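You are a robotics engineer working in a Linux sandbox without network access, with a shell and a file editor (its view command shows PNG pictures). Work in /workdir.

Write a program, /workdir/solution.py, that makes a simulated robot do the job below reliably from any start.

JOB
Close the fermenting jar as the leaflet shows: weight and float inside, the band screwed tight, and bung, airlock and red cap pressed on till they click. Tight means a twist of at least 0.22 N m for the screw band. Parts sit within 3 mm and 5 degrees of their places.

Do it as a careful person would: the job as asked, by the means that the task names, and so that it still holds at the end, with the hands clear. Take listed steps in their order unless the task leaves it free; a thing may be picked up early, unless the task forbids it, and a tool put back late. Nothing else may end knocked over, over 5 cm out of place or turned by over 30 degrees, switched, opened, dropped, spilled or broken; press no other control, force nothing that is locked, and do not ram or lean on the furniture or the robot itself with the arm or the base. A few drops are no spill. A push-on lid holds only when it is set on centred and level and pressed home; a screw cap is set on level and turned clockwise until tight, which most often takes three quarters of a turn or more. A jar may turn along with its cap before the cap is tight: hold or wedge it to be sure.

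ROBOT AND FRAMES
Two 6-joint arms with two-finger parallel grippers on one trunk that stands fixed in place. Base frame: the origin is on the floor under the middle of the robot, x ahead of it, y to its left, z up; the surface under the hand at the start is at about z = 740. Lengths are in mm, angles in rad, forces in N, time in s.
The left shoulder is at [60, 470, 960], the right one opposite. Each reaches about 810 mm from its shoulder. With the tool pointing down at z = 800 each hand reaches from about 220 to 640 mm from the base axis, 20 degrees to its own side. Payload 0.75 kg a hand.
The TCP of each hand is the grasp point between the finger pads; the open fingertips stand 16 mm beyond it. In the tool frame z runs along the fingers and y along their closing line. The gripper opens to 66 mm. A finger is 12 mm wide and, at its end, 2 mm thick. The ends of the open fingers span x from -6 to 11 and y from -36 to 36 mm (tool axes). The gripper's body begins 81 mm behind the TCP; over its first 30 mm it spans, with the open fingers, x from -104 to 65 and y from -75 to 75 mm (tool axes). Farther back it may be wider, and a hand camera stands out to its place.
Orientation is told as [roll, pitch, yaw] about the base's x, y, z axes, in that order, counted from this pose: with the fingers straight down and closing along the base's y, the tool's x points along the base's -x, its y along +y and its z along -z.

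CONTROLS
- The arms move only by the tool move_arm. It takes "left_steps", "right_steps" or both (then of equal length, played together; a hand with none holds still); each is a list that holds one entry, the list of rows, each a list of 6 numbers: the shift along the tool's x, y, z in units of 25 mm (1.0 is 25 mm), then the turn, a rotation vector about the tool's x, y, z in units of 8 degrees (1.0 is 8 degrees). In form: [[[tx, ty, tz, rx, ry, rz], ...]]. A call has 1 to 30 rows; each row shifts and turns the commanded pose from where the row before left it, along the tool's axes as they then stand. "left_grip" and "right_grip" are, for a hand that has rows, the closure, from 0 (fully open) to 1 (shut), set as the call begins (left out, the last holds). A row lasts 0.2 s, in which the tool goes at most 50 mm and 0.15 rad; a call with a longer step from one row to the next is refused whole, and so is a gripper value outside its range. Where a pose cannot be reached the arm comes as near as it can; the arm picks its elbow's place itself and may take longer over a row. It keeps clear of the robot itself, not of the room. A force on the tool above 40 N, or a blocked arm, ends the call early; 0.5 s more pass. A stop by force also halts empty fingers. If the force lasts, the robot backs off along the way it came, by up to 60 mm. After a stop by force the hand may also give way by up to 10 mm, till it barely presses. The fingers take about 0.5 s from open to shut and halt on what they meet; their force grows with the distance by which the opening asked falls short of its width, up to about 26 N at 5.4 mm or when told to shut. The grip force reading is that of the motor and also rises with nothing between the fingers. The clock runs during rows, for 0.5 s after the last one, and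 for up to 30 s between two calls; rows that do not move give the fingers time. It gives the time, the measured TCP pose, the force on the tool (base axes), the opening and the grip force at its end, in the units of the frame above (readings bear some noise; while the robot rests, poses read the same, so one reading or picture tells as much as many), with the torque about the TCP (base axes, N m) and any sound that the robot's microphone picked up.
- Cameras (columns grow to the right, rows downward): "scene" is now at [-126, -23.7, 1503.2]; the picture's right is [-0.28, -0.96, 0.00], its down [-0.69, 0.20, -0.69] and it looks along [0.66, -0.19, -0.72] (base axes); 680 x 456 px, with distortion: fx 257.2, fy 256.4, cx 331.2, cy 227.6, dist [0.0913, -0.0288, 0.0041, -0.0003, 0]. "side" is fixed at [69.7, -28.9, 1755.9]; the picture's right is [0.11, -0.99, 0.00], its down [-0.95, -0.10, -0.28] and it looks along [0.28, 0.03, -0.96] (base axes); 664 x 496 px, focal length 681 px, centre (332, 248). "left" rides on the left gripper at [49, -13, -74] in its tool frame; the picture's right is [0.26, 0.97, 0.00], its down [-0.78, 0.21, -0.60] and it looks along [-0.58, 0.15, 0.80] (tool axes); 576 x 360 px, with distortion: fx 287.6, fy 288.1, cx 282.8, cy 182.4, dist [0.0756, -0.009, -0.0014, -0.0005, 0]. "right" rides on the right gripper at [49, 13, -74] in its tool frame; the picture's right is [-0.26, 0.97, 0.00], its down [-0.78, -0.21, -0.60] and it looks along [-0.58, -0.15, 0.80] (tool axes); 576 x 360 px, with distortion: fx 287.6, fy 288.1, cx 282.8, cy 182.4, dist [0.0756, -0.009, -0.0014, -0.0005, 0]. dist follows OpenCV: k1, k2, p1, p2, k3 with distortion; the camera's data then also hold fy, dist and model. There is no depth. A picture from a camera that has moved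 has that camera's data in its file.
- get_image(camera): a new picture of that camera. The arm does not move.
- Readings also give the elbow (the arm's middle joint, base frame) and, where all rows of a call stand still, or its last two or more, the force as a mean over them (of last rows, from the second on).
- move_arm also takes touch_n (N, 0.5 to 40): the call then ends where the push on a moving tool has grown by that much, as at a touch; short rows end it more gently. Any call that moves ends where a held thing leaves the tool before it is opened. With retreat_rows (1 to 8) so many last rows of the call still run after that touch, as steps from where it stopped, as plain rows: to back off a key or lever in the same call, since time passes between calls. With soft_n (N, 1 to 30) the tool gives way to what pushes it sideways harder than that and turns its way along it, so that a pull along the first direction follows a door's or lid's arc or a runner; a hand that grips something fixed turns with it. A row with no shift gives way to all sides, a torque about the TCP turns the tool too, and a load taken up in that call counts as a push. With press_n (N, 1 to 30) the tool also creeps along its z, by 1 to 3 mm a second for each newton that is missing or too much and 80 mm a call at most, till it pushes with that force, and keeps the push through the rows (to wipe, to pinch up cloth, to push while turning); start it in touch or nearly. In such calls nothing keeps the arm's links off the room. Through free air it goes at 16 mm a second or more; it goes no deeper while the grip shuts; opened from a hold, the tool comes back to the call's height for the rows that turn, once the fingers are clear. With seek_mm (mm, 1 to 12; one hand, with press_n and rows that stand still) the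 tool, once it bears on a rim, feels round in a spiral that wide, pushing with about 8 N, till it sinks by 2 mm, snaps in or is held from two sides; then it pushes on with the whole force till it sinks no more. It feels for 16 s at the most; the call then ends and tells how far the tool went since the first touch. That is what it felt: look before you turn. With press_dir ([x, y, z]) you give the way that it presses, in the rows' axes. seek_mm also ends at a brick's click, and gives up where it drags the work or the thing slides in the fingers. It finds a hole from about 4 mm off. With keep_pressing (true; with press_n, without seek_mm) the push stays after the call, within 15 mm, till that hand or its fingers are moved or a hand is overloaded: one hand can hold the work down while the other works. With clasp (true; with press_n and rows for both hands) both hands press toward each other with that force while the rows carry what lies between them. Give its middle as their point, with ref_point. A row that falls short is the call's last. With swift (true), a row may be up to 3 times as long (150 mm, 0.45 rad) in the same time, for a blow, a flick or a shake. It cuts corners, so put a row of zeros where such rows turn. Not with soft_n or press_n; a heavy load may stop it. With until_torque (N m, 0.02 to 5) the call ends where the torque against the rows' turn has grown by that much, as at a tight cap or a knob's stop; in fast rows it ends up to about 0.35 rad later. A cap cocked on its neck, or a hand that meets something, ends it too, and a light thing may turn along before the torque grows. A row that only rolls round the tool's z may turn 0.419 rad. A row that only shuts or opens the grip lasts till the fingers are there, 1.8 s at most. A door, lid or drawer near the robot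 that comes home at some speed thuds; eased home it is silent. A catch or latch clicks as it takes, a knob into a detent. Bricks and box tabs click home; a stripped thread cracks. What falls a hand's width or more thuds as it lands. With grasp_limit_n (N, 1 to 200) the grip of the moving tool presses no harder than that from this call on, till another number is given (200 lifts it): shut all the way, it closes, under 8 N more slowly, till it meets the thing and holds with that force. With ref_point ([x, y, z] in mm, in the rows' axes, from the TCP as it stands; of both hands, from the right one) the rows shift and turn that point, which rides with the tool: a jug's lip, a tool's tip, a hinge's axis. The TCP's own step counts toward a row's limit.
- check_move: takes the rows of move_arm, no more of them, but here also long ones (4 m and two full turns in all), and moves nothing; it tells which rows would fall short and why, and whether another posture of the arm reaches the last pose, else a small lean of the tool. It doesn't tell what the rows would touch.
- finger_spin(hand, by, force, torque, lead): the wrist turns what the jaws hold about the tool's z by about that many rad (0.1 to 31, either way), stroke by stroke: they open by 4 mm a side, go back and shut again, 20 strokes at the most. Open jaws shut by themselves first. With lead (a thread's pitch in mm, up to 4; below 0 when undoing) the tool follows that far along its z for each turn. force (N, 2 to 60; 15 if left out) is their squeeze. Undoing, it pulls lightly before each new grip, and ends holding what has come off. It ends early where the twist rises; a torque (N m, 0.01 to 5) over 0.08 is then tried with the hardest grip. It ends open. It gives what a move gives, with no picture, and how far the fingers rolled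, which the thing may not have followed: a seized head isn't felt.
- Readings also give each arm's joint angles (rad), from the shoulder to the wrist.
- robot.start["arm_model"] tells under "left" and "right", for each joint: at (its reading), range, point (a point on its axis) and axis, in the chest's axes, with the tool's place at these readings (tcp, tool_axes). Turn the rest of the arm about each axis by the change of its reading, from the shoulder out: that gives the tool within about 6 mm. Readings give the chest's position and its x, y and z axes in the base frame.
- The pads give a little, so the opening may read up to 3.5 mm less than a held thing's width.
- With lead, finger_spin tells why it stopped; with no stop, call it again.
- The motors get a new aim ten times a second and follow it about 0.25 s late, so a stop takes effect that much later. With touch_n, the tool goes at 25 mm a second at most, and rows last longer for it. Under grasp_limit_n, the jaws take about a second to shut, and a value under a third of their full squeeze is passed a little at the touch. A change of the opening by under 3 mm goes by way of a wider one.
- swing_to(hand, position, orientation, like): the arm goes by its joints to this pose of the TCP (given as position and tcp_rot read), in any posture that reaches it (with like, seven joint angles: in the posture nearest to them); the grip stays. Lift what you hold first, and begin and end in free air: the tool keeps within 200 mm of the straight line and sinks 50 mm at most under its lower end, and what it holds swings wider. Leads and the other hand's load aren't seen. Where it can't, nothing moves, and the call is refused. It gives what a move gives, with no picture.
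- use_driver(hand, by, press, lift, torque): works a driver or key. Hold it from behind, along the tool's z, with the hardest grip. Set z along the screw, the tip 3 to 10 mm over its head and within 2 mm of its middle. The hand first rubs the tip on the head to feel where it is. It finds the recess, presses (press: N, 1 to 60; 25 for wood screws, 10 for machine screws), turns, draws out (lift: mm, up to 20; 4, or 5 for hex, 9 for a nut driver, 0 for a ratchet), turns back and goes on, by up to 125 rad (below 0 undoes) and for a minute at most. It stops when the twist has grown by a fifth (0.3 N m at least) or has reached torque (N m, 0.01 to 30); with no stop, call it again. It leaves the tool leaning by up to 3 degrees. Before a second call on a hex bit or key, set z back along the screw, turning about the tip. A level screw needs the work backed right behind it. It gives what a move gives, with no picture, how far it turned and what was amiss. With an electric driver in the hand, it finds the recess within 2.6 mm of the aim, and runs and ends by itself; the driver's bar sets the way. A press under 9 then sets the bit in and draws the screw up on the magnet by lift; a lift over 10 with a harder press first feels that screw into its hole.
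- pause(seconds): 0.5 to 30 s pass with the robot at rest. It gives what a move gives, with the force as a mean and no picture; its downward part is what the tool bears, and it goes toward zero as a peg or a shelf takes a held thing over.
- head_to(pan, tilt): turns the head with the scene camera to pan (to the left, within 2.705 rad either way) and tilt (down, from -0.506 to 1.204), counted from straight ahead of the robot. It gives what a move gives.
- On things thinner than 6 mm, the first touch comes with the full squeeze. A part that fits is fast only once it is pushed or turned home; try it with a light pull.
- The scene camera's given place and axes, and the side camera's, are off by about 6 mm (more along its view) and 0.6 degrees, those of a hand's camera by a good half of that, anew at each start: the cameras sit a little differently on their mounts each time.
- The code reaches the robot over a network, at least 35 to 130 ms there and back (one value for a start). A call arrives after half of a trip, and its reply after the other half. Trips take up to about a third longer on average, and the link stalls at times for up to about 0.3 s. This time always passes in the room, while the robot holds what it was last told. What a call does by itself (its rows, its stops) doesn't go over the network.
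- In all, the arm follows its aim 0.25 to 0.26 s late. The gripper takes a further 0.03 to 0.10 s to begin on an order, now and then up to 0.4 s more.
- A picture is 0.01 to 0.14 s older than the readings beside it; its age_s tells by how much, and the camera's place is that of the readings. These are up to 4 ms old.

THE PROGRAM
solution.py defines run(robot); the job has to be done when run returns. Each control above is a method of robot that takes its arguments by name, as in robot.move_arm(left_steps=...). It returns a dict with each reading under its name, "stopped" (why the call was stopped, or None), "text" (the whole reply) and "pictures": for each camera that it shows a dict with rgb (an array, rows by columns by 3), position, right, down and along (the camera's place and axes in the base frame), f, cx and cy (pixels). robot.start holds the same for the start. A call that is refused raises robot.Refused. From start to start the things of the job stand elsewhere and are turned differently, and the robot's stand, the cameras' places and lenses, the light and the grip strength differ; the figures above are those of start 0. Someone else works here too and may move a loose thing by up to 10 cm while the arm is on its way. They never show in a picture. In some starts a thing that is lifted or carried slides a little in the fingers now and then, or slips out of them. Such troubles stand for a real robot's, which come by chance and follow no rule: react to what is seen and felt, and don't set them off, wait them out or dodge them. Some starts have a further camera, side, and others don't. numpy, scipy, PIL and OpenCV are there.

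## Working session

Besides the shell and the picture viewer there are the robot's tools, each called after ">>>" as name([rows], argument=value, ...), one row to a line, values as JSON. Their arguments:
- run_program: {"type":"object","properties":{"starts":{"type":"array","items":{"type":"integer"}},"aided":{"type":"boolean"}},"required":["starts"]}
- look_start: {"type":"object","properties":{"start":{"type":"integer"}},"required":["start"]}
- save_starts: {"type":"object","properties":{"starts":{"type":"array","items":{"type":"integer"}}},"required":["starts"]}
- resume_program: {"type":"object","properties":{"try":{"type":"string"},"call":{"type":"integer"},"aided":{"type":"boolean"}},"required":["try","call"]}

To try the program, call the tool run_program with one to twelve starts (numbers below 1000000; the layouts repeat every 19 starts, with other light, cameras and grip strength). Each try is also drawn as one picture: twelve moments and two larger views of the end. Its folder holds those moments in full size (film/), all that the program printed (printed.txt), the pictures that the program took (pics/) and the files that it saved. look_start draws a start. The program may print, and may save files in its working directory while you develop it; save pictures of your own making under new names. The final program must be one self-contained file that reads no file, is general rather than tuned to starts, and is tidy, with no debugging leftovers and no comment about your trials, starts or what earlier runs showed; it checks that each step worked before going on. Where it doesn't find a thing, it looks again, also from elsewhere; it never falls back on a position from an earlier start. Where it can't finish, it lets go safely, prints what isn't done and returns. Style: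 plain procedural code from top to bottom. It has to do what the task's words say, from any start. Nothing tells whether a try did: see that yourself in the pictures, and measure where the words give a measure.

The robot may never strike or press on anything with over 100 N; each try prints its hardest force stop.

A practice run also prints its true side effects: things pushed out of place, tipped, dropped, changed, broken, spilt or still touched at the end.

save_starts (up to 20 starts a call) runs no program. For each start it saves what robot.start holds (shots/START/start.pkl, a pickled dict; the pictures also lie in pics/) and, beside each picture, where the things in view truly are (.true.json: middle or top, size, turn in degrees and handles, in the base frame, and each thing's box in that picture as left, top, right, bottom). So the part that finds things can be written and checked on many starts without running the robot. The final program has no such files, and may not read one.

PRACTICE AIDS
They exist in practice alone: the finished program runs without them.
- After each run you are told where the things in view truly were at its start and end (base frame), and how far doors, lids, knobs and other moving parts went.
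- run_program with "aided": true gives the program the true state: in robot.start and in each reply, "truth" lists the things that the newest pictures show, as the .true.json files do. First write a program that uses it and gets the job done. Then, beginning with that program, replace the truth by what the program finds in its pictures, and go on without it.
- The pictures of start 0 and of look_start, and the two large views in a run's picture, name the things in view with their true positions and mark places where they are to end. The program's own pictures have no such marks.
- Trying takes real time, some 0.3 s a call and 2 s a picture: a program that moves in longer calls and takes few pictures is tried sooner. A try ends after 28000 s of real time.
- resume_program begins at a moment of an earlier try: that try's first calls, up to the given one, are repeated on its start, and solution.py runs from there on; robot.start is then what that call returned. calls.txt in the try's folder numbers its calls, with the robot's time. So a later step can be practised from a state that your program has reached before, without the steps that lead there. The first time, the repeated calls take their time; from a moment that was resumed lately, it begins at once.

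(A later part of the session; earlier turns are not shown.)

```bash
cd /workdir && wc -l src/*.py && cat src/10_head.py src/20_arm.py
```

```text
  102 src/10_head.py
  216 src/20_arm.py
  135 src/30_see.py
  131 src/40_calib.py
  229 src/50_parts.py
  160 src/60_plan.py
  142 src/70_look.py
  359 src/80_work.py
   68 src/90_run.py
 1542 total
"""Close the fermenting jar: weight, lid, screw band, bung, airlock, float and red cap.

Lengths are in mm and angles in rad. Both arms are first calibrated on the parts board. One hand
then fits each part while the camera of the other hand watches from the side.
"""
import cv2
import numpy as np
from scipy.optimize import least_squares
from scipy.spatial.transform import Rotation

TABLE_Z = 740.0
BOARD = np.array([250.0, 160.0, 18.0])
UP = np.array([0.0, 0.0, 1.0])

SIDE = {"left": -1.0, "right": 1.0}
OTHER = {"left": "right", "right": "left"}
SHOULDER = {hand: np.array([60.0, -470.0 * side, 960.0]) for hand, side in SIDE.items()}
UPPER_ARM, FOREARM, WRIST, KINK = 305.9, 300.0, 199.8, 0.196
DOWN = np.diag([-1.0, 1.0, -1.0])
FLANGE = np.array([[0.0, 0.0, 1.0], [0.0, 1.0, 0.0], [-1.0, 0.0, 0.0]])
TIP = np.array([4.6, 0.0, 16.0])
ON_AXIS = np.array([0.0, 0.0, 16.0])
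HEEL = np.array([8.5, 0.0, 16.0])
FULL_OPENING = 66.0
STIFFNESS = np.array([60.0, 265.0, 250.0, 90.0, 270.0, 10.0]) * 1000
# How far a motor's aim leads its joint while the joint falls (first row) or rises (second row).
# The shoulder's lead also grows with how far upper arm, forearm and hand are stretched out.
LEAD = np.array([[-2.5, -2.4, -14.0, 0.0, -7.0, 0.0], [3.0, 8.5, -1.0, 0.0, 1.0, 0.0]]) / 1000
SAG = np.outer([1.0, 0.42], [24.0, 16.0, 8.0]) / 1000
LEAD_RANGE = np.array([12.0, 14.0, 20.0, 0.0, 16.0, 0.0]) / 1000
LEARNING = np.array([0.6, 0.55, 0.6, 0.0, 0.4, 0.0])

# The four corners of a fingertip and of the finger 40 mm back, y counted outward from its pad.
FINGER = np.array([[[9.54, 1.71, 16], [9.54, -0.05, 16], [-0.29, -0.05, 16], [-0.29, 1.71, 16]],
                   [[17.39, 19.52, -24], [17.39, 3.98, -24], [-14.77, 3.98, -24], [-14.77, 19.52, -24]]])

# Every part is round. Its profile runs through (radius, height), outward along the bottom first.
PROFILE = {
    "jar": [(0, 4.7), (30, 4.7), (31.2, 6), (31.2, 98.2), (0, 98.2)],
    "weight": [(0, 0), (23.2, 0), (23.2, 7.7), (21.3, 10), (6.9, 10), (6.9, 24), (5.5, 25.5), (0, 25.5)],
    "lid": [(7.5, 0), (24.3, 0.2), (24.3, 5.8), (28.5, 5.8), (28.5, 8.8), (11.8, 8.8), (11.8, 17.6), (7.5, 17.2)],
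    "band": [(29.5, 0), (31.7, 0), (31.7, 16.5), (30.3, 18), (23.4, 18), (23.4, 16), (29.5, 16)],
    "bung": [(4.7, 0), (5.7, 0), (7.2, 3.5), (7.2, 12), (11.6, 12), (11.6, 24), (4.7, 24)],
    "airlock": [(0, 0), (3, 0), (4, 2.5), (4, 12), (7, 12), (7, 24.5), (16, 26), (16, 76), (0, 76)],
    "float": [(0, 0), (11.9, 0), (11.9, 39), (10, 41), (0, 41)],
    "cap": [(0, 0), (18.6, 0), (18.6, 12), (0, 12)],
}
COLOUR = {"jar": "orange", "weight": "blue", "lid": "white", "band": "yellow", "bung": "black",
          "airlock": "pale blue", "float": "yellow", "cap": "red"}
# These are known by the border of their colour alone, amplified so many times.
GLASSY = {"jar": 60, "airlock": 160}
EDGE_DOUBT = 3.0
JAR_RADIUS, JAR_HEIGHT, STEM = 35.0, 135.0, 12.0
JAR_WEIGHT = 4.5

ORDER = ("weight", "lid", "band", "bung", "airlock", "float", "cap")
STEPS = ("calibration", "jar's place", *ORDER[:3], "screwing", *ORDER[3:])
TRIES = 5
# What each part sits on, how high its foot then is over that one's foot, how much higher it
# first touches, and how far it may lie to the side and tilt when it is seated.
SEAT = {"weight": ("jar", 99, 36, 2.0, 0.02), "lid": ("jar", 129, 6, 0.2, 0.005),
        "band": ("lid", -2, 11, 0.2, 0.005), "bung": ("lid", 6, 12, 0.4, 0.01),
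        "airlock": ("bung", 12, 12, 0.4, 0.02), "float": ("airlock", 29, 47, 1.5, 0.03),
        "cap": ("airlock", 69, 7, 1.5, 0.03)}
THREAD_TRAVEL = 5.0
# The band counts as snug and as tight when it takes so many N m more than while it ran freely.
SNUG, TIGHT = 0.1, 0.28
# How high over its seat a part is let go. The float drops the last bit, where the fingers cannot follow.
RELEASE = {"weight": 2.0, "lid": 0.5, "band": 0.5, "bung": 3.0, "airlock": 4.0, "float": 20.0, "cap": 1.5}
# The parts that click, and the opening with which the fingertips press on their tops.
CLICKING = {"bung": 14.0, "airlock": 28.5, "cap": 4.0}
SLENDER = ("bung", "airlock", "float")
# Held so lightly, a part can right itself between the fingers.
LIGHT_SQUEEZE = 6
# Height of the fingertips over the part's foot, width when held, opening on the way in, squeeze.
GRASP = {"jar": (119, 58.5, 66, 200), "weight": (18, 13.5, 21, 200), "lid": (13, 22, 40, 200),
         "band": (7, 62, 66, 200), "bung": (16, 23, 40, 200), "airlock": (38, 31, 50, 20),
         "float": (33, 23, 40, 200), "cap": (5.5, 36.5, 54, 200)}
# The tool's leans, the best first. With the weight the fingers have to enter the jar's neck.
LEANS = (0.5, 0.6, 0.4, 0.7, 0.3, 0.8, 0.2, 0.9)
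STEEP_LEANS = (0.25, 0.15, 0.35, 0.45)
TOPPLED_LEANS = (0.2, 0.4, 0.6, -0.6, 0.5, -0.5, 0.0, 0.7, -0.7, -0.3)
FLATTEST_LEAN = 1.15
# Points of the gripper's body, in tool axes.
HAND = np.array([(x, y, z) for x in (-104, -62, -20, 22, 65) for y in (-75, -38, 0, 38, 75) for z in (-81, -111)]
                + [(50, y, z) for y in (-35, 35) for z in (-150, -200)])

# Where to look for a lost thing: from its last place, and from the board's middle.
NEARBY = ((0, 0), (-80, 0), (50, 80), (50, -80))
ALL_OVER = ((50, 200), (50, -50), (100, 350), (150, 50), (50, -220), (-80, 150), (-80, -100))
GRID_STEP = 4.0
GRID = np.dstack(np.meshgrid(np.arange(180, 700, GRID_STEP), np.arange(-540, 420, GRID_STEP), indexing="ij"))

link = {}
arms = {}
board = {}
things = {}
lost = []
done = []
missed_grasps = []


# ---------------------------------------------------------------- geometry

def unit(vector):
    return vector / np.maximum(np.linalg.norm(vector, axis=-1, keepdims=True), 1e-9)


def turn(vector):
    return Rotation.from_rotvec(vector).as_matrix()


def about(axis, angle):
    """Rotation about the x (0), y (1) or z (2) axis."""
    i, j = (axis + 1) % 3, (axis + 2) % 3
    matrix = np.eye(3)
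    matrix[i, i] = matrix[j, j] = np.cos(angle)
    matrix[j, i], matrix[i, j] = np.sin(angle), -np.sin(angle)
    return matrix


def apart(a, b):
    """Horizontal distance."""
    return np.linalg.norm(np.asarray(a)[..., :2] - np.asarray(b)[..., :2], axis=-1)


def at_height(point, z):
    return np.array([point[0], point[1], z])


def forward(hand, q):
    """Place and axes of the tool for six joint angles."""
    side = SIDE[hand]
    axes = about(2, side * q[0]) @ about(1, q[1])
    place = SHOULDER[hand] + axes @ about(1, KINK)[:, 2] * UPPER_ARM
    axes = axes @ about(1, q[2] - np.pi / 2)
    place = place + axes[:, 0] * FOREARM
    axes = axes @ about(0, side * q[3]) @ about(1, q[4]) @ about(0, side * q[5])
    return place + axes[:, 0] * WRIST, axes @ FLANGE


def inverse(hand, point, lean, roll=0.0, ref=TIP):
    """Joint angles that put the tool's point ref there, the tool leaning away from the shoulder."""
    lever = about(1, -lean) @ DOWN @ about(2, roll) @ (ref + WRIST * UP)
    away = point - SHOULDER[hand]
    out = np.sqrt(max(away[0] ** 2 + away[1] ** 2 - lever[1] ** 2, 1.0))
    azimuth = np.arctan2(away[1], away[0]) - np.arctan2(lever[1], out)
    r, h = out - lever[0], away[2] - lever[2]
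    cosine = (r * r + h * h - UPPER_ARM ** 2 - FOREARM ** 2) / (2 * UPPER_ARM * FOREARM)
    bend = np.arccos(np.clip(cosine, -1, 1))
    lift = np.arctan2(r, h) - np.arctan2(FOREARM * np.sin(bend), UPPER_ARM + FOREARM * np.cos(bend))
    return np.array([SIDE[hand] * azimuth, lift - KINK, bend + KINK, 0.0,
                     np.pi - lean - lift - bend, SIDE[hand] * roll])


def reaches(hand, point, lean, roll=0.0, ref=TIP, bend=0.5):
    """Whether the arm gets there with its elbow still bent that much."""
    q = inverse(hand, point, lean, roll, ref)
    return bend + KINK < q[2] < 2.9 and -1.0 < q[1] < 1.15 and -1.7 < q[4] < 2.1


# ---------------------------------------------------------------- moving the arms

def call(control, **arguments):
    """Use a control of the robot; keep its readings, and count the clicks and pops that it heard."""
    reply = getattr(link["robot"], control)(**arguments)
    if "left_position" in reply:
        link["reply"] = reply
    heard = reply.get("heard") or ""
    link["clicks"] += heard.count("snap")
    link["pops"] += heard.count("pop")
    link["bung in doubt"] |= "pop" in heard
    return reply


def reading(hand, name):
    return np.array(link["reply"][f"{hand}_{name}"], float)


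def joints(hand):
    """The joint readings, refined by the finer reading of the tool's place."""
    q = np.delete(reading(hand, "joint angles"), 2)
    miss = reading(hand, "position") - forward(hand, q)[0]
    return q + np.linalg.pinv(levers(hand, q, np.zeros(3)), rcond=0.05) @ miss


def levers(hand, q, ref):
    """How far the tool's point ref moves for each rad of each joint."""
    poses = [forward(hand, q + step) for step in np.eye(7, 6, -1) * 1e-5]
    points = np.array([place + axes @ ref for place, axes in poses])
    return (points[1:] - points[0]).T / 1e-5


def pose(hand):
    return forward(hand, joints(hand) + arms[hand]["offset"])


def where(hand, ref=TIP):
    place, axes = pose(hand)
    return place + axes @ ref


def attitude(hand):
    """Lean and roll of the tool."""
    q = joints(hand) + arms[hand]["offset"]
    axes = about(2, -SIDE[hand] * q[0]) @ forward(hand, q)[1]
    return np.arctan2(axes[0, 2], -axes[2, 2]), np.arctan2(axes[1, 0], axes[1, 1])


def planar(hand, point, ref):
    """Joint angles at which waist, shoulder and wrist alone have brought the tool's point ref there."""
    q, offset = joints(hand), arms[hand]["offset"]
    q[[3, 5]] = arms[hand]["aim"][[3, 5]]
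    for _ in range(3):
        place, axes = forward(hand, q + offset)
        q[[0, 1, 4]] += np.linalg.solve(levers(hand, q + offset, ref)[:, [0, 1, 4]], point - place - axes @ ref)
    return q


def held(hand):
    return arms[hand]["load"] and arms[hand]["load"]["name"]


def aim_for(hand, q, sense=0.0, push=0.0):
    """The motors' aim for joints that fall (sense -1), rest or rise (1) while the tool pushes down with so many N."""
    lead = LEAD + arms[hand]["lead"]
    lead[:, 1] -= SAG @ np.sin(np.cumsum([q[1] + KINK, q[2] - KINK, q[4]]))
    strain = (JAR_WEIGHT * (held(hand) == "jar") - push) * levers(hand, q, ON_AXIS)[2] / STIFFNESS
    return q + (1 - sense) / 2 * lead[0] + (1 + sense) / 2 * lead[1] + strain


def swing(hand, q):
    """Go by the joints. This also tells where the motors aim."""
    aim = aim_for(hand, q)
    place, axes = forward(hand, aim)
    call("swing_to", hand=hand, position=place.tolist(), like=np.insert(aim, 2, 0.0).tolist(),
         orientation=Rotation.from_matrix(axes @ DOWN).as_euler("xyz").tolist())
    arms[hand]["aim"] = aim


def play(hand, aims, opening=None, **options):
    """Send a series of joint aims as rows. Tells whether they ran through."""
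    arm = arms[hand]
    rows = []
    for aim in aims:
        row = row_between(hand, arm["aim"], aim)
        count = 2 + int(max(np.linalg.norm(row[:3]) / 1.8, np.linalg.norm(row[3:])))
        series = np.linspace(arm["aim"], aim, count)
        rows += [row_between(hand, *pair) for pair in zip(series, series[1:])]
        arm["aim"] = aim
    if opening is not None:
        options[f"{hand}_grip"] = float(np.clip(1 - opening / FULL_OPENING, 0, 1))
    for first in range(0, len(rows), 30):
        if call("move_arm", **{f"{hand}_steps": [rows[first:first + 30]]}, **options)["stopped"]:
            swing(hand, joints(hand))
            return False
    return True


def row_between(hand, first, second):
    (start, axes), (end, turned) = forward(hand, first), forward(hand, second)
    spin = Rotation.from_matrix(axes.T @ turned).as_rotvec()
    return np.r_[(end - start) @ axes / 25, np.degrees(spin) / 8].tolist()


def drive(hand, path, ref=TIP, learn=True, **options):
    """Follow a joint path, each motor leading by its friction, and end with the motors at ease.
    In free air, what the joints then miss corrects their leads."""
    steps = np.diff(path, axis=0)
    senses = np.sign(steps) * (np.abs(steps) > 1e-5)
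    aims = [aim_for(hand, q, sense) for q, sense in zip(path, [senses[0], *senses])]
    if np.abs(steps[0]).max() < 0.015:
        del aims[0]
    if not play(hand, aims + [aims[-1], aim_for(hand, path[-1])], **options):
        raise RuntimeError(f"the {hand} arm was stopped on its way")
    if learn and held(hand) != "jar":
        miss = path[-1] - planar(hand, where(hand, ref), ref)
        shares = 0.75 + np.outer([-0.25, 0.25], senses[-1])
        arms[hand]["lead"] = np.clip(arms[hand]["lead"] + LEARNING * shares * miss, -LEAD_RANGE, LEAD_RANGE)


def move(hand, point, lean, roll=0.0, ref=TIP, step=25.0, **options):
    """Bring the tool's point ref there in a straight line."""
    if not reaches(hand, point, lean, roll, ref, bend=0.2):
        raise RuntimeError(f"the {hand} arm cannot reach {np.round(point)}")
    start, end = np.r_[where(hand, ref), attitude(hand)], np.r_[point, lean, roll]
    count = 2 + int(np.linalg.norm((end - start) / [step, step, step, 0.08, 0.12]))
    path = [inverse(hand, s[:3], s[3], s[4], ref) for s in np.linspace(start, end, count)]
    drive(hand, path - arms[hand]["offset"], ref, **options)


def nudge(hand, shift, ref=TIP, **options):
    """A small shift by the waist, shoulder and wrist; the elbow, which sticks, stays as it is."""
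    start, end = (planar(hand, where(hand, ref) + each, ref) for each in (0.0, shift))
    effect = np.abs(end - start) * np.linalg.norm(levers(hand, start, ref), axis=0)
    drive(hand, [start, np.where(effect > [0.3, 0.5, 0, 0, 0.3, 0], end, start)], ref, **options)


def settle(hand, point, ref=TIP, within=0.5):
    """Nudge the tool's point ref until it is there. Tells whether it got there."""
    for _ in range(8):
        miss = point - where(hand, ref)
        if np.hypot(*miss[:2]) < within and abs(miss[2]) < 2 * within:
            return True
        nudge(hand, miss, ref)
    return False


def grip(hand, opening, force=200):
    """Set the opening of the fingers; gives the width at which they stand."""
    play(hand, [arms[hand]["aim"]] * (5 if force > 8 else 9), opening=opening, grasp_limit_n=force)
    return float(reading(hand, "grip_width"))


def park_place(hand):
    return np.array([330.0, -430.0 * SIDE[hand], 1040.0])
```

```bash
cd /workdir && cat src/80_work.py src/90_run.py
```

```text
# ---------------------------------------------------------------- handling the parts

def lower(hand, target, ref=TIP, step=4.0, patience=2, **options):
    """Feel the way down. Ends at a sound or where the hand is held up; tells how much is left."""
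    stalls, sounds = 0, (link["clicks"], link["pops"])
    for _ in range(30):
        before = where(hand, ref)
        miss = target - before
        if miss[2] > -0.8 or stalls >= patience or (link["clicks"], link["pops"]) != sounds:
            break
        miss[2] = max(miss[2], -step) - stalls * step / 2
        nudge(hand, miss, ref, learn=False, **options)
        stalls = stalls + 1 if before[2] - where(hand, ref)[2] < 0.4 else 0
    return where(hand, ref)[2] - target[2]


def stand_off(hand, point, lean, roll=0.0):
    """From here the hand's camera has a clear view of the point."""
    camera = forward(hand, inverse(hand, point, lean, roll))[1] @ (arms[hand]["mount"]["place"] * [1, 0, 1] - TIP)
    return point + at_height(0.43 * camera, 30)


def inspect(hand, name, lean, roll=0.0):
    """Look at a thing from close by, with the hand turned as for picking it up."""
    part, top = things[name], bulk(things[name])[0]
    make_way(hand, top)
    spot = stand_off(hand, top, lean, roll) - 60 * ahead(hand, top) * (name == "jar")
    spot[2] = max(spot[2], TABLE_Z + 12 + hurdle(np.array([spot, top]), 55, name).max())
    jar = things["jar"]["foot"]
    beside_jar = name != "jar" and not on_jar(part) and apart(spot, jar) < 115
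    if beside_jar:
        spot += (115 - apart(spot, jar)) * unit(at_height(spot - jar, 0))
    travel(hand, spot, lean, roll, opening=FULL_OPENING)
    guesses = [body(name, part["foot"], part["axis"])]
    if toppled(part):
        middle = part["foot"] + np.mean(girth(name)) * part["axis"]
        guesses += [each for lying in (False, True) for each in postures(name, at_height(middle, ground(middle)), lying)]
    views = [look(hand)]
    part = recognise(views, guesses)
    if part["match"] < 0.4:
        lose(name)
    things[name] = part
    if name == "jar" and fitted():
        things[name] = fit(views, search(views, stack(), 6), len(stack()))[0]


def pick(hand, name, lean, roll=0.0):
    """Bring the fingers down round the thing and shut them."""
    part, (_, width, opening, squeeze) = things[name], GRASP[name]
    tip = grasp_point(part) + 3 * (np.sin(lean) * ahead(hand, part["foot"]) - np.cos(lean) * UP)
    tip[2] = max(tip[2], ground(tip) + 6)
    above = at_height(tip, bulk(part)[0][2] + 10 + 25 * abs(np.sin(lean) * np.sin(roll)))
    if where(hand)[2] > above[2] + 28:
        move(hand, at_height(above, where(hand)[2]), lean, roll, opening=opening)
    move(hand, above + 4 * UP, lean, roll, opening=opening)
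    settle(hand, above, within=0.6 if opening - width < 8 else 1.2)
    if lower(hand, tip, step=9) > 3 + 2 * toppled(part) or abs(grip(hand, 0, squeeze) - width) > 4:
        missed_grasps.append((name, hand, lean))
        grip(hand, opening)
        rise(hand, 25)
        lose(name)
    keep_load(hand, part)
    if toppled(part):
        gripped = arms[hand]["load"]
        gripped.update(foot=gripped["foot"] * [1, 0, 1], axis=unit(gripped["axis"] * [1, 0, 1]))


def check_hold(hand):
    name = held(hand)
    if reading(hand, "grip_width") < GRASP[name][1] - 7:
        things[name] = body(name, at_height(where(hand), ground(where(hand))))
        arms[hand]["load"] = None
        lose(name)


def let_go(hand):
    """Open the fingers and lift them clear of the thing."""
    part = things[held(hand)] = load(hand)
    grip(hand, GRASP[part["name"]][2])
    arms[hand]["load"] = None
    rise(hand, bulk(part)[0][2] - where(hand)[2] + (32 if part["name"] == "weight" else 18))


def set_down(hand):
    """Put what the hand holds on a free spot."""
    check_hold(hand)
    foot, lean, roll = free_spot(hand)
    make_way(hand, foot)
    travel(hand, foot + 30 * UP, lean, roll, arms[hand]["load"]["foot"])
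    check_hold(hand)
    left = lower(hand, foot - UP, arms[hand]["load"]["foot"])
    keep_load(hand, dict(load(hand), foot=load(hand)["foot"] - (left - 1) * UP))
    let_go(hand)


def fetch(name):
    """Pick a part up so that it can be held upright, and give the hand that has it."""
    for _ in range(7):
        hand, lean, roll = best_way(name)
        expected = things[name]["axis"]
        inspect(hand, name, lean, roll)
        if things[name]["axis"] @ expected > np.cos(0.15):
            pick(hand, name, lean, roll)
            rise(hand, 25)
            check_hold(hand)
            if upright(hand, 0)[0] < FLATTEST_LEAN + 0.1:
                return hand
            set_down(hand)
    raise RuntimeError(f"the {name} could not be taken upright")


def arrange_jar():
    """If need be, set the jar where the hands can do the remaining steps."""
    if not loose() or ("band" in done and "screwing" not in done):
        return
    place, hand, lean = best_place()
    if hand is None:
        return
    park(OTHER[hand])
    inspect(hand, "jar", lean)
    pick(hand, "jar", lean)
    start = where(hand)
    end = start + at_height(place - things["jar"]["foot"], 0)
    lift = (jar_hurdle(np.linspace(start, end, 20), 8).max() + 16) * UP
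    nudge(hand, 12 * UP)
    for point in (start + lift, end + lift, end + 12 * UP):
        move(hand, point, lean, step=14)
        check_hold(hand)
    lower(hand, end - UP, step=5)
    let_go(hand)
    things["jar"] = body("jar", place)


def seat_of(name, parts):
    support = parts[SEAT[name][0]]
    if name == "float":
        return support["foot"] + size("airlock")[1] * support["axis"] - SEAT[name][2] * UP
    return support["foot"] + (level(name) - level(support["name"])) * support["axis"]


def upright(hand, to_go):
    """Lean and roll at which the part in the hand stands upright once it is lowered that far."""
    x, y, z = arms[hand]["load"]["axis"]
    lean = np.arctan2(np.hypot(x, y), -z) + 0.7 * to_go / apart(where(hand), SHOULDER[hand])
    return lean, float(np.clip(np.arctan2(y, -x), -0.4, 0.4))


def take_aim(hand, name):
    """Measure the part in the hand and its seat; gives the seat and the part's foot in tool axes.
    A tall part may have swung or slid far between the fingers."""
    check_hold(hand)
    part, tip, tall = load(hand), where(hand), size(name)[1] > 40
    swings = [turn(angle * pose(hand)[1][:, 1]) for angle in (0, -0.14, 0.14)[:1 + 2 * tall]]
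    slides = np.arange(0, size(name)[1] - GRASP[name][0], 13)
    parts = observe(hand, [dict(part, foot=tip + each @ (part["foot"] - slide * UP - tip), axis=each @ part["axis"])
                           for each in swings for slide in slides])
    if parts[name]["match"] < 0.35:
        raise RuntimeError(f"the {name} has shifted in the fingers")
    keep_load(hand, parts[name])
    return seat_of(name, parts), arms[hand]["load"]["foot"]


def bring_over(hand, name):
    """Carry the part to over its seat, with the other hand watching."""
    entrance = things["jar"]["foot"] + (level(name) + SEAT[name][2]) * UP
    if apart(where(OTHER[hand]), entrance) < 150:
        watch(OTHER[hand])
    travel(hand, stand_off(hand, entrance, LEANS[0]), *upright(hand, 0), ref=arms[hand]["load"]["foot"])
    watch(OTHER[hand])
    return take_aim(hand, name)


def insert(hand, name):
    """Line the part up just over its seat and lower it till it has entered; gives seat and foot."""
    entry = SEAT[name][2]
    seat, ref = bring_over(hand, name)
    if name == "airlock":
        grip(hand, 0, 1.5 * LIGHT_SQUEEZE)
    for _ in range(7):
        if apart(where(hand, ref), seat) > 6 or load(hand)["axis"][2] < np.cos(0.045):
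            move(hand, seat + (entry + 16) * UP, *upright(hand, min(entry, 12) + 16), ref, step=15)
            settle(hand, seat + (entry + 9) * UP, ref, within=2.5)
        settle(hand, seat + (entry + 4) * UP, ref, within=1.0)
        seat, ref = take_aim(hand, name)
        if apart(where(hand, ref), seat) < 4 and load(hand)["axis"][2] > np.cos(0.06):
            settle(hand, seat + (entry + 3) * UP, ref, within=0.6)
            if lower(hand, seat + (entry - 6) * UP, ref, step=3.5) < 2.8:
                return seat, ref
            nudge(hand, 4 * UP, ref, learn=False)
    raise RuntimeError(f"the {name} could not be brought into its seat")


def seated(name, lift=0.0):
    """A guess at the part in its place."""
    foot = things["jar"]["foot"] + (level(name) + lift) * UP
    return body(name, foot, slack=(3.0, 3.0, {"bung": 0.005, "airlock": 0.05}.get(name, 0.02)))


def is_seated(hand, name):
    """Look whether a part that was let go on the jar sits in its place, or only waits for its click."""
    watch(hand, 75, [name])
    watch(OTHER[hand])
    parts = observe(hand, [seated(name), dict(seated(name), foot=things[name]["foot"])])
    if parts[name]["match"] < 0.35 and name not in done:
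        lose(name)
    things[name] = parts[name]
    miss = parts[name]["foot"] - seat_of(name, parts)
    return (np.hypot(*miss[:2]) < (1.8 if name == "weight" else 4) and parts[name]["axis"][2] > np.cos(0.085)
            and abs(miss[2]) < (6 if name in ("bung", "airlock") else 2.8))


def fit_part(name):
    """Fetch a part and set it in its place."""
    if on_jar(things[name]) and is_seated(best_way(name)[0], name):
        return
    if neighbour := in_the_way(name):
        set_down(fetch(neighbour))
    hand = fetch(name)
    seat, ref = insert(hand, name)
    if lower(hand, seat + RELEASE[name] * UP, ref, step=8 if name in ("weight", "float") else 3.5) > 4:
        rise(hand, 25)
        raise RuntimeError(f"the {name} was held up in its seat")
    if name == "weight":
        settle(hand, seat + RELEASE[name] * UP, ref, within=0.7)
    let_go(hand)
    if not is_seated(hand, name):
        raise RuntimeError(f"the {name} does not sit in its place")


def touch_band(hand, roll):
    """Set the fingertips on the band's top, with the tool on the band's axis."""
    watch(OTHER[hand], 235)
    top = things["jar"]["foot"] + (level("band") + size("band")[1]) * UP
    travel(hand, top + 28 * UP, 0.0, attitude(hand)[1], ON_AXIS, opening=50)
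    move(hand, top + 24 * UP, 0.0, roll, ON_AXIS)
    band = observe(hand, [body("band", top - (size("band")[1] + 2) * UP)])["band"]
    top = band["foot"] + size("band")[1] * UP
    move(hand, top + 12 * UP, 0.0, roll, ON_AXIS)
    settle(hand, top + 5 * UP, ON_AXIS, within=0.6)
    if not 1 < lower(hand, top - 4 * UP, ON_AXIS, step=3) < 7:
        raise RuntimeError("the fingertips did not come to rest on the band")


def twist(hand, q, angle, push):
    """Turn the tool on clockwise from the joints q while it pushes down; gives the torque in N m.
    The tool then gives way to its tipping moment, so that both fingertips come to bear."""
    q[5] += SIDE[hand] * angle
    aim = aim_for(hand, q, push=push)
    if not play(hand, [aim] * 3):
        raise RuntimeError(f"the {hand} arm was stopped at the band")
    torque = reading(hand, "wrist_torque")
    rates = np.array([row_between(hand, q, q + step) for step in np.eye(6) * 1e-5]).T / 1e-5
    q += np.linalg.solve(rates, np.eye(6)[3]) * 0.05 * (torque @ pose(hand)[1][:, 0])
    strain = SIDE[hand] * (aim[5] - joints(hand)[5]) * STIFFNESS[5] / 1000
    return (strain + torque[2]) / 2


def stroke(hand, roll, idle):
    """Turn the band from that roll of the tool on, and tighten it once it is snug. Tells whether
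    it is tight. The list idle gathers the torques of the freely running band."""
    touch_band(hand, roll)
    q, tight = planar(hand, where(hand, ON_AXIS), ON_AXIS), 0
    for push in (11, 20, 22):
        twist(hand, q, 0.0, push)
    for _ in np.arange(roll, 2.1, 0.3):
        torque = twist(hand, q, 0.3, 22)
        if torque > np.median(idle) + SNUG:
            for _ in range(8):
                tight += tight < 2 and twist(hand, q, 0.06, 29) > np.median(idle) + TIGHT
            break
        idle.append(torque)
    twist(hand, q, -0.03, 22)
    twist(hand, q, 0.0, 0)
    rise(hand, 30)
    return tight == 2


def screw_band():
    """Turn the band with the fingertips on its top, till it is tight. Their push holds the jar against the table."""
    hand = max(SIDE, key=lambda each: screwing_ease(each, things["jar"]["foot"]))
    idle = [0.1] * 3
    if not any(stroke(hand, roll, idle) for roll in (-2.9, -2.9, -0.9, -0.4)):
        raise RuntimeError("the band did not come tight")
    done.append("screwing")
    if not is_seated(hand, "band"):
        done.remove("screwing")
        raise RuntimeError("the band is not screwed down")


def pressing_hand(z, lean):
    jar = things["jar"]["foot"]
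    return max(SIDE, key=lambda hand: min(spare_reach(hand, jar, z, lean), 60) - apart(jar, SHOULDER[hand]) / 100)


def press_bung():
    """Take the bung by its sides, under the airlock, and push it down till it clicks."""
    height, width, opening, _ = GRASP["bung"]
    lean, clicks = 1.1, link["clicks"]
    tip = things["jar"]["foot"] + (level("bung") + height + 2) * UP
    hand = pressing_hand(tip[2], lean)
    back = 10 * UP - 60 * ahead(hand, tip)
    watch(OTHER[hand])
    travel(hand, at_height(tip + back, stack_top(fitted()) + 20), 0.8, opening=FULL_OPENING)
    move(hand, tip + back, lean)
    bung = observe(hand)["bung"]
    tip = bung["foot"] + (height + 2.5) * UP + 4 * ahead(hand, tip)
    move(hand, tip + UP, lean, step=15, opening=opening)
    settle(hand, tip, within=0.6)
    link["bung in doubt"] = False
    if abs(grip(hand, 0, LIGHT_SQUEEZE) - width) < 4 and link["clicks"] == clicks:
        lower(hand, where(hand) - 12 * UP, step=2.5, patience=4)
    grip(hand, FULL_OPENING)
    move(hand, tip + back, lean, learn=False)
    move(hand, at_height(tip + back, stack_top(fitted()) + 20), 0.8)


def press_top(name):
    """Tap the part's top with the fingertips, a little harder each time, till it clicks."""
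    jar, height = things["jar"]["foot"], stack_top(fitted())
    hand = pressing_hand(height + 20, LEANS[0])
    lean = next((each for each in LEANS if spare_reach(hand, jar, height + 20, each) > 25), LEANS[-1])
    watch(OTHER[hand])
    travel(hand, stand_off(hand, at_height(jar, height), lean), lean, opening=FULL_OPENING)
    part = observe(hand, [seated(name, 1.0)])[name]
    if part["match"] < 0.35:
        done.remove(name)
        lose(name)
    top = part["foot"] + size(name)[1] * part["axis"]
    move(hand, top + 18 * UP, lean, ref=HEEL, opening=CLICKING[name])
    for gap in (13, 9):
        settle(hand, top + gap * UP, HEEL, within=0.2 * gap)
    sounds = link["clicks"], link["pops"]
    for depth in (*np.arange(-2.8, 3, 0.7), *range(3, 12)):
        settle(hand, top + 6 * UP, HEEL, within=0.7 if name == "airlock" else 1.2)
        start = planar(hand, where(hand, HEEL), HEEL)
        down = start + np.eye(6)[1] * (top[2] - depth - where(hand, HEEL)[2]) / levers(hand, start, HEEL)[2, 1]
        drive(hand, [start, (start + down) / 2, down - np.eye(6)[1] * 1e-4, down, start], learn=False)
        if (link["clicks"], link["pops"]) != sounds:
            break
    else:
        link["bung in doubt"] = True
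    rise(hand, 25)


def secure():
    """Press until each clicking part that is fitted has clicked. What pops loose is the bung, as a rule."""
    wanted = [name for name in CLICKING if name in done]
    for _ in range(8):
        if link["clicks"] - link["pops"] >= len(wanted):
            return
        if link["bung in doubt"] and len(wanted) > 1:
            press_bung()
        else:
            link["bung in doubt"] = False
            press_top(wanted[-1])
    raise RuntimeError(f"not all of these have clicked: {', '.join(wanted)}")




# ---------------------------------------------------------------- the job

def wake(robot):
    link.update(robot=robot, reply=robot.start, clicks=0, pops=0, gap=np.zeros(3))
    link["bung in doubt"] = False
    for state in (board, things, done, missed_grasps):
        state.clear()
    lost[:] = ["jar", *ORDER]
    for hand in SIDE:
        arms[hand] = {"offset": np.zeros(6), "lead": np.zeros((2, 6)), "load": None, "aim": joints(hand)}
        (place, axes), view = pose(hand), as_view(robot.start["pictures"][hand])
        arms[hand]["mount"] = {"place": (view["place"] - place) @ axes, "axes": axes.T @ view["axes"]}


def withdraw(hand):
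    """Bring the hand clear of the things; it keeps what it holds."""
    if not held(hand) and reading(hand, "finger_force") > 2:
        grip(hand, FULL_OPENING)
    park(hand)


def take_stock():
    """After a trouble: look for what is lost, free the hands and see that all is within their reach."""
    for hand in SIDE:
        withdraw(hand)
    if "calibration" in done:
        survey([])
        for hand in filter(held, SIDE):
            set_down(hand)
        arrange_jar()


def do_step(step):
    if step == "calibration":
        get_bearings()
    elif step == "jar's place":
        arrange_jar()
    elif step == "screwing":
        screw_band()
    elif step not in done:
        fit_part(step)
    if step not in done:
        done.append(step)
    secure()


def succeeds(action, *arguments):
    """Do something, and report a trouble that stops it."""
    try:
        action(*arguments)
    except (RuntimeError, link["robot"].Refused) as trouble:
        print(f"Trouble: {trouble}")
        return False
    return True


def run(robot):
    wake(robot)
    for number, step in enumerate(STEPS):
        if not any((attempt == 0 or succeeds(take_stock)) and succeeds(do_step, step) for attempt in range(TRIES)):
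            print(f"Not done: {', '.join(STEPS[number:])}")
            break
    for hand in SIDE:
        if held(hand):
            succeeds(set_down, hand)
        succeeds(withdraw, hand)
```

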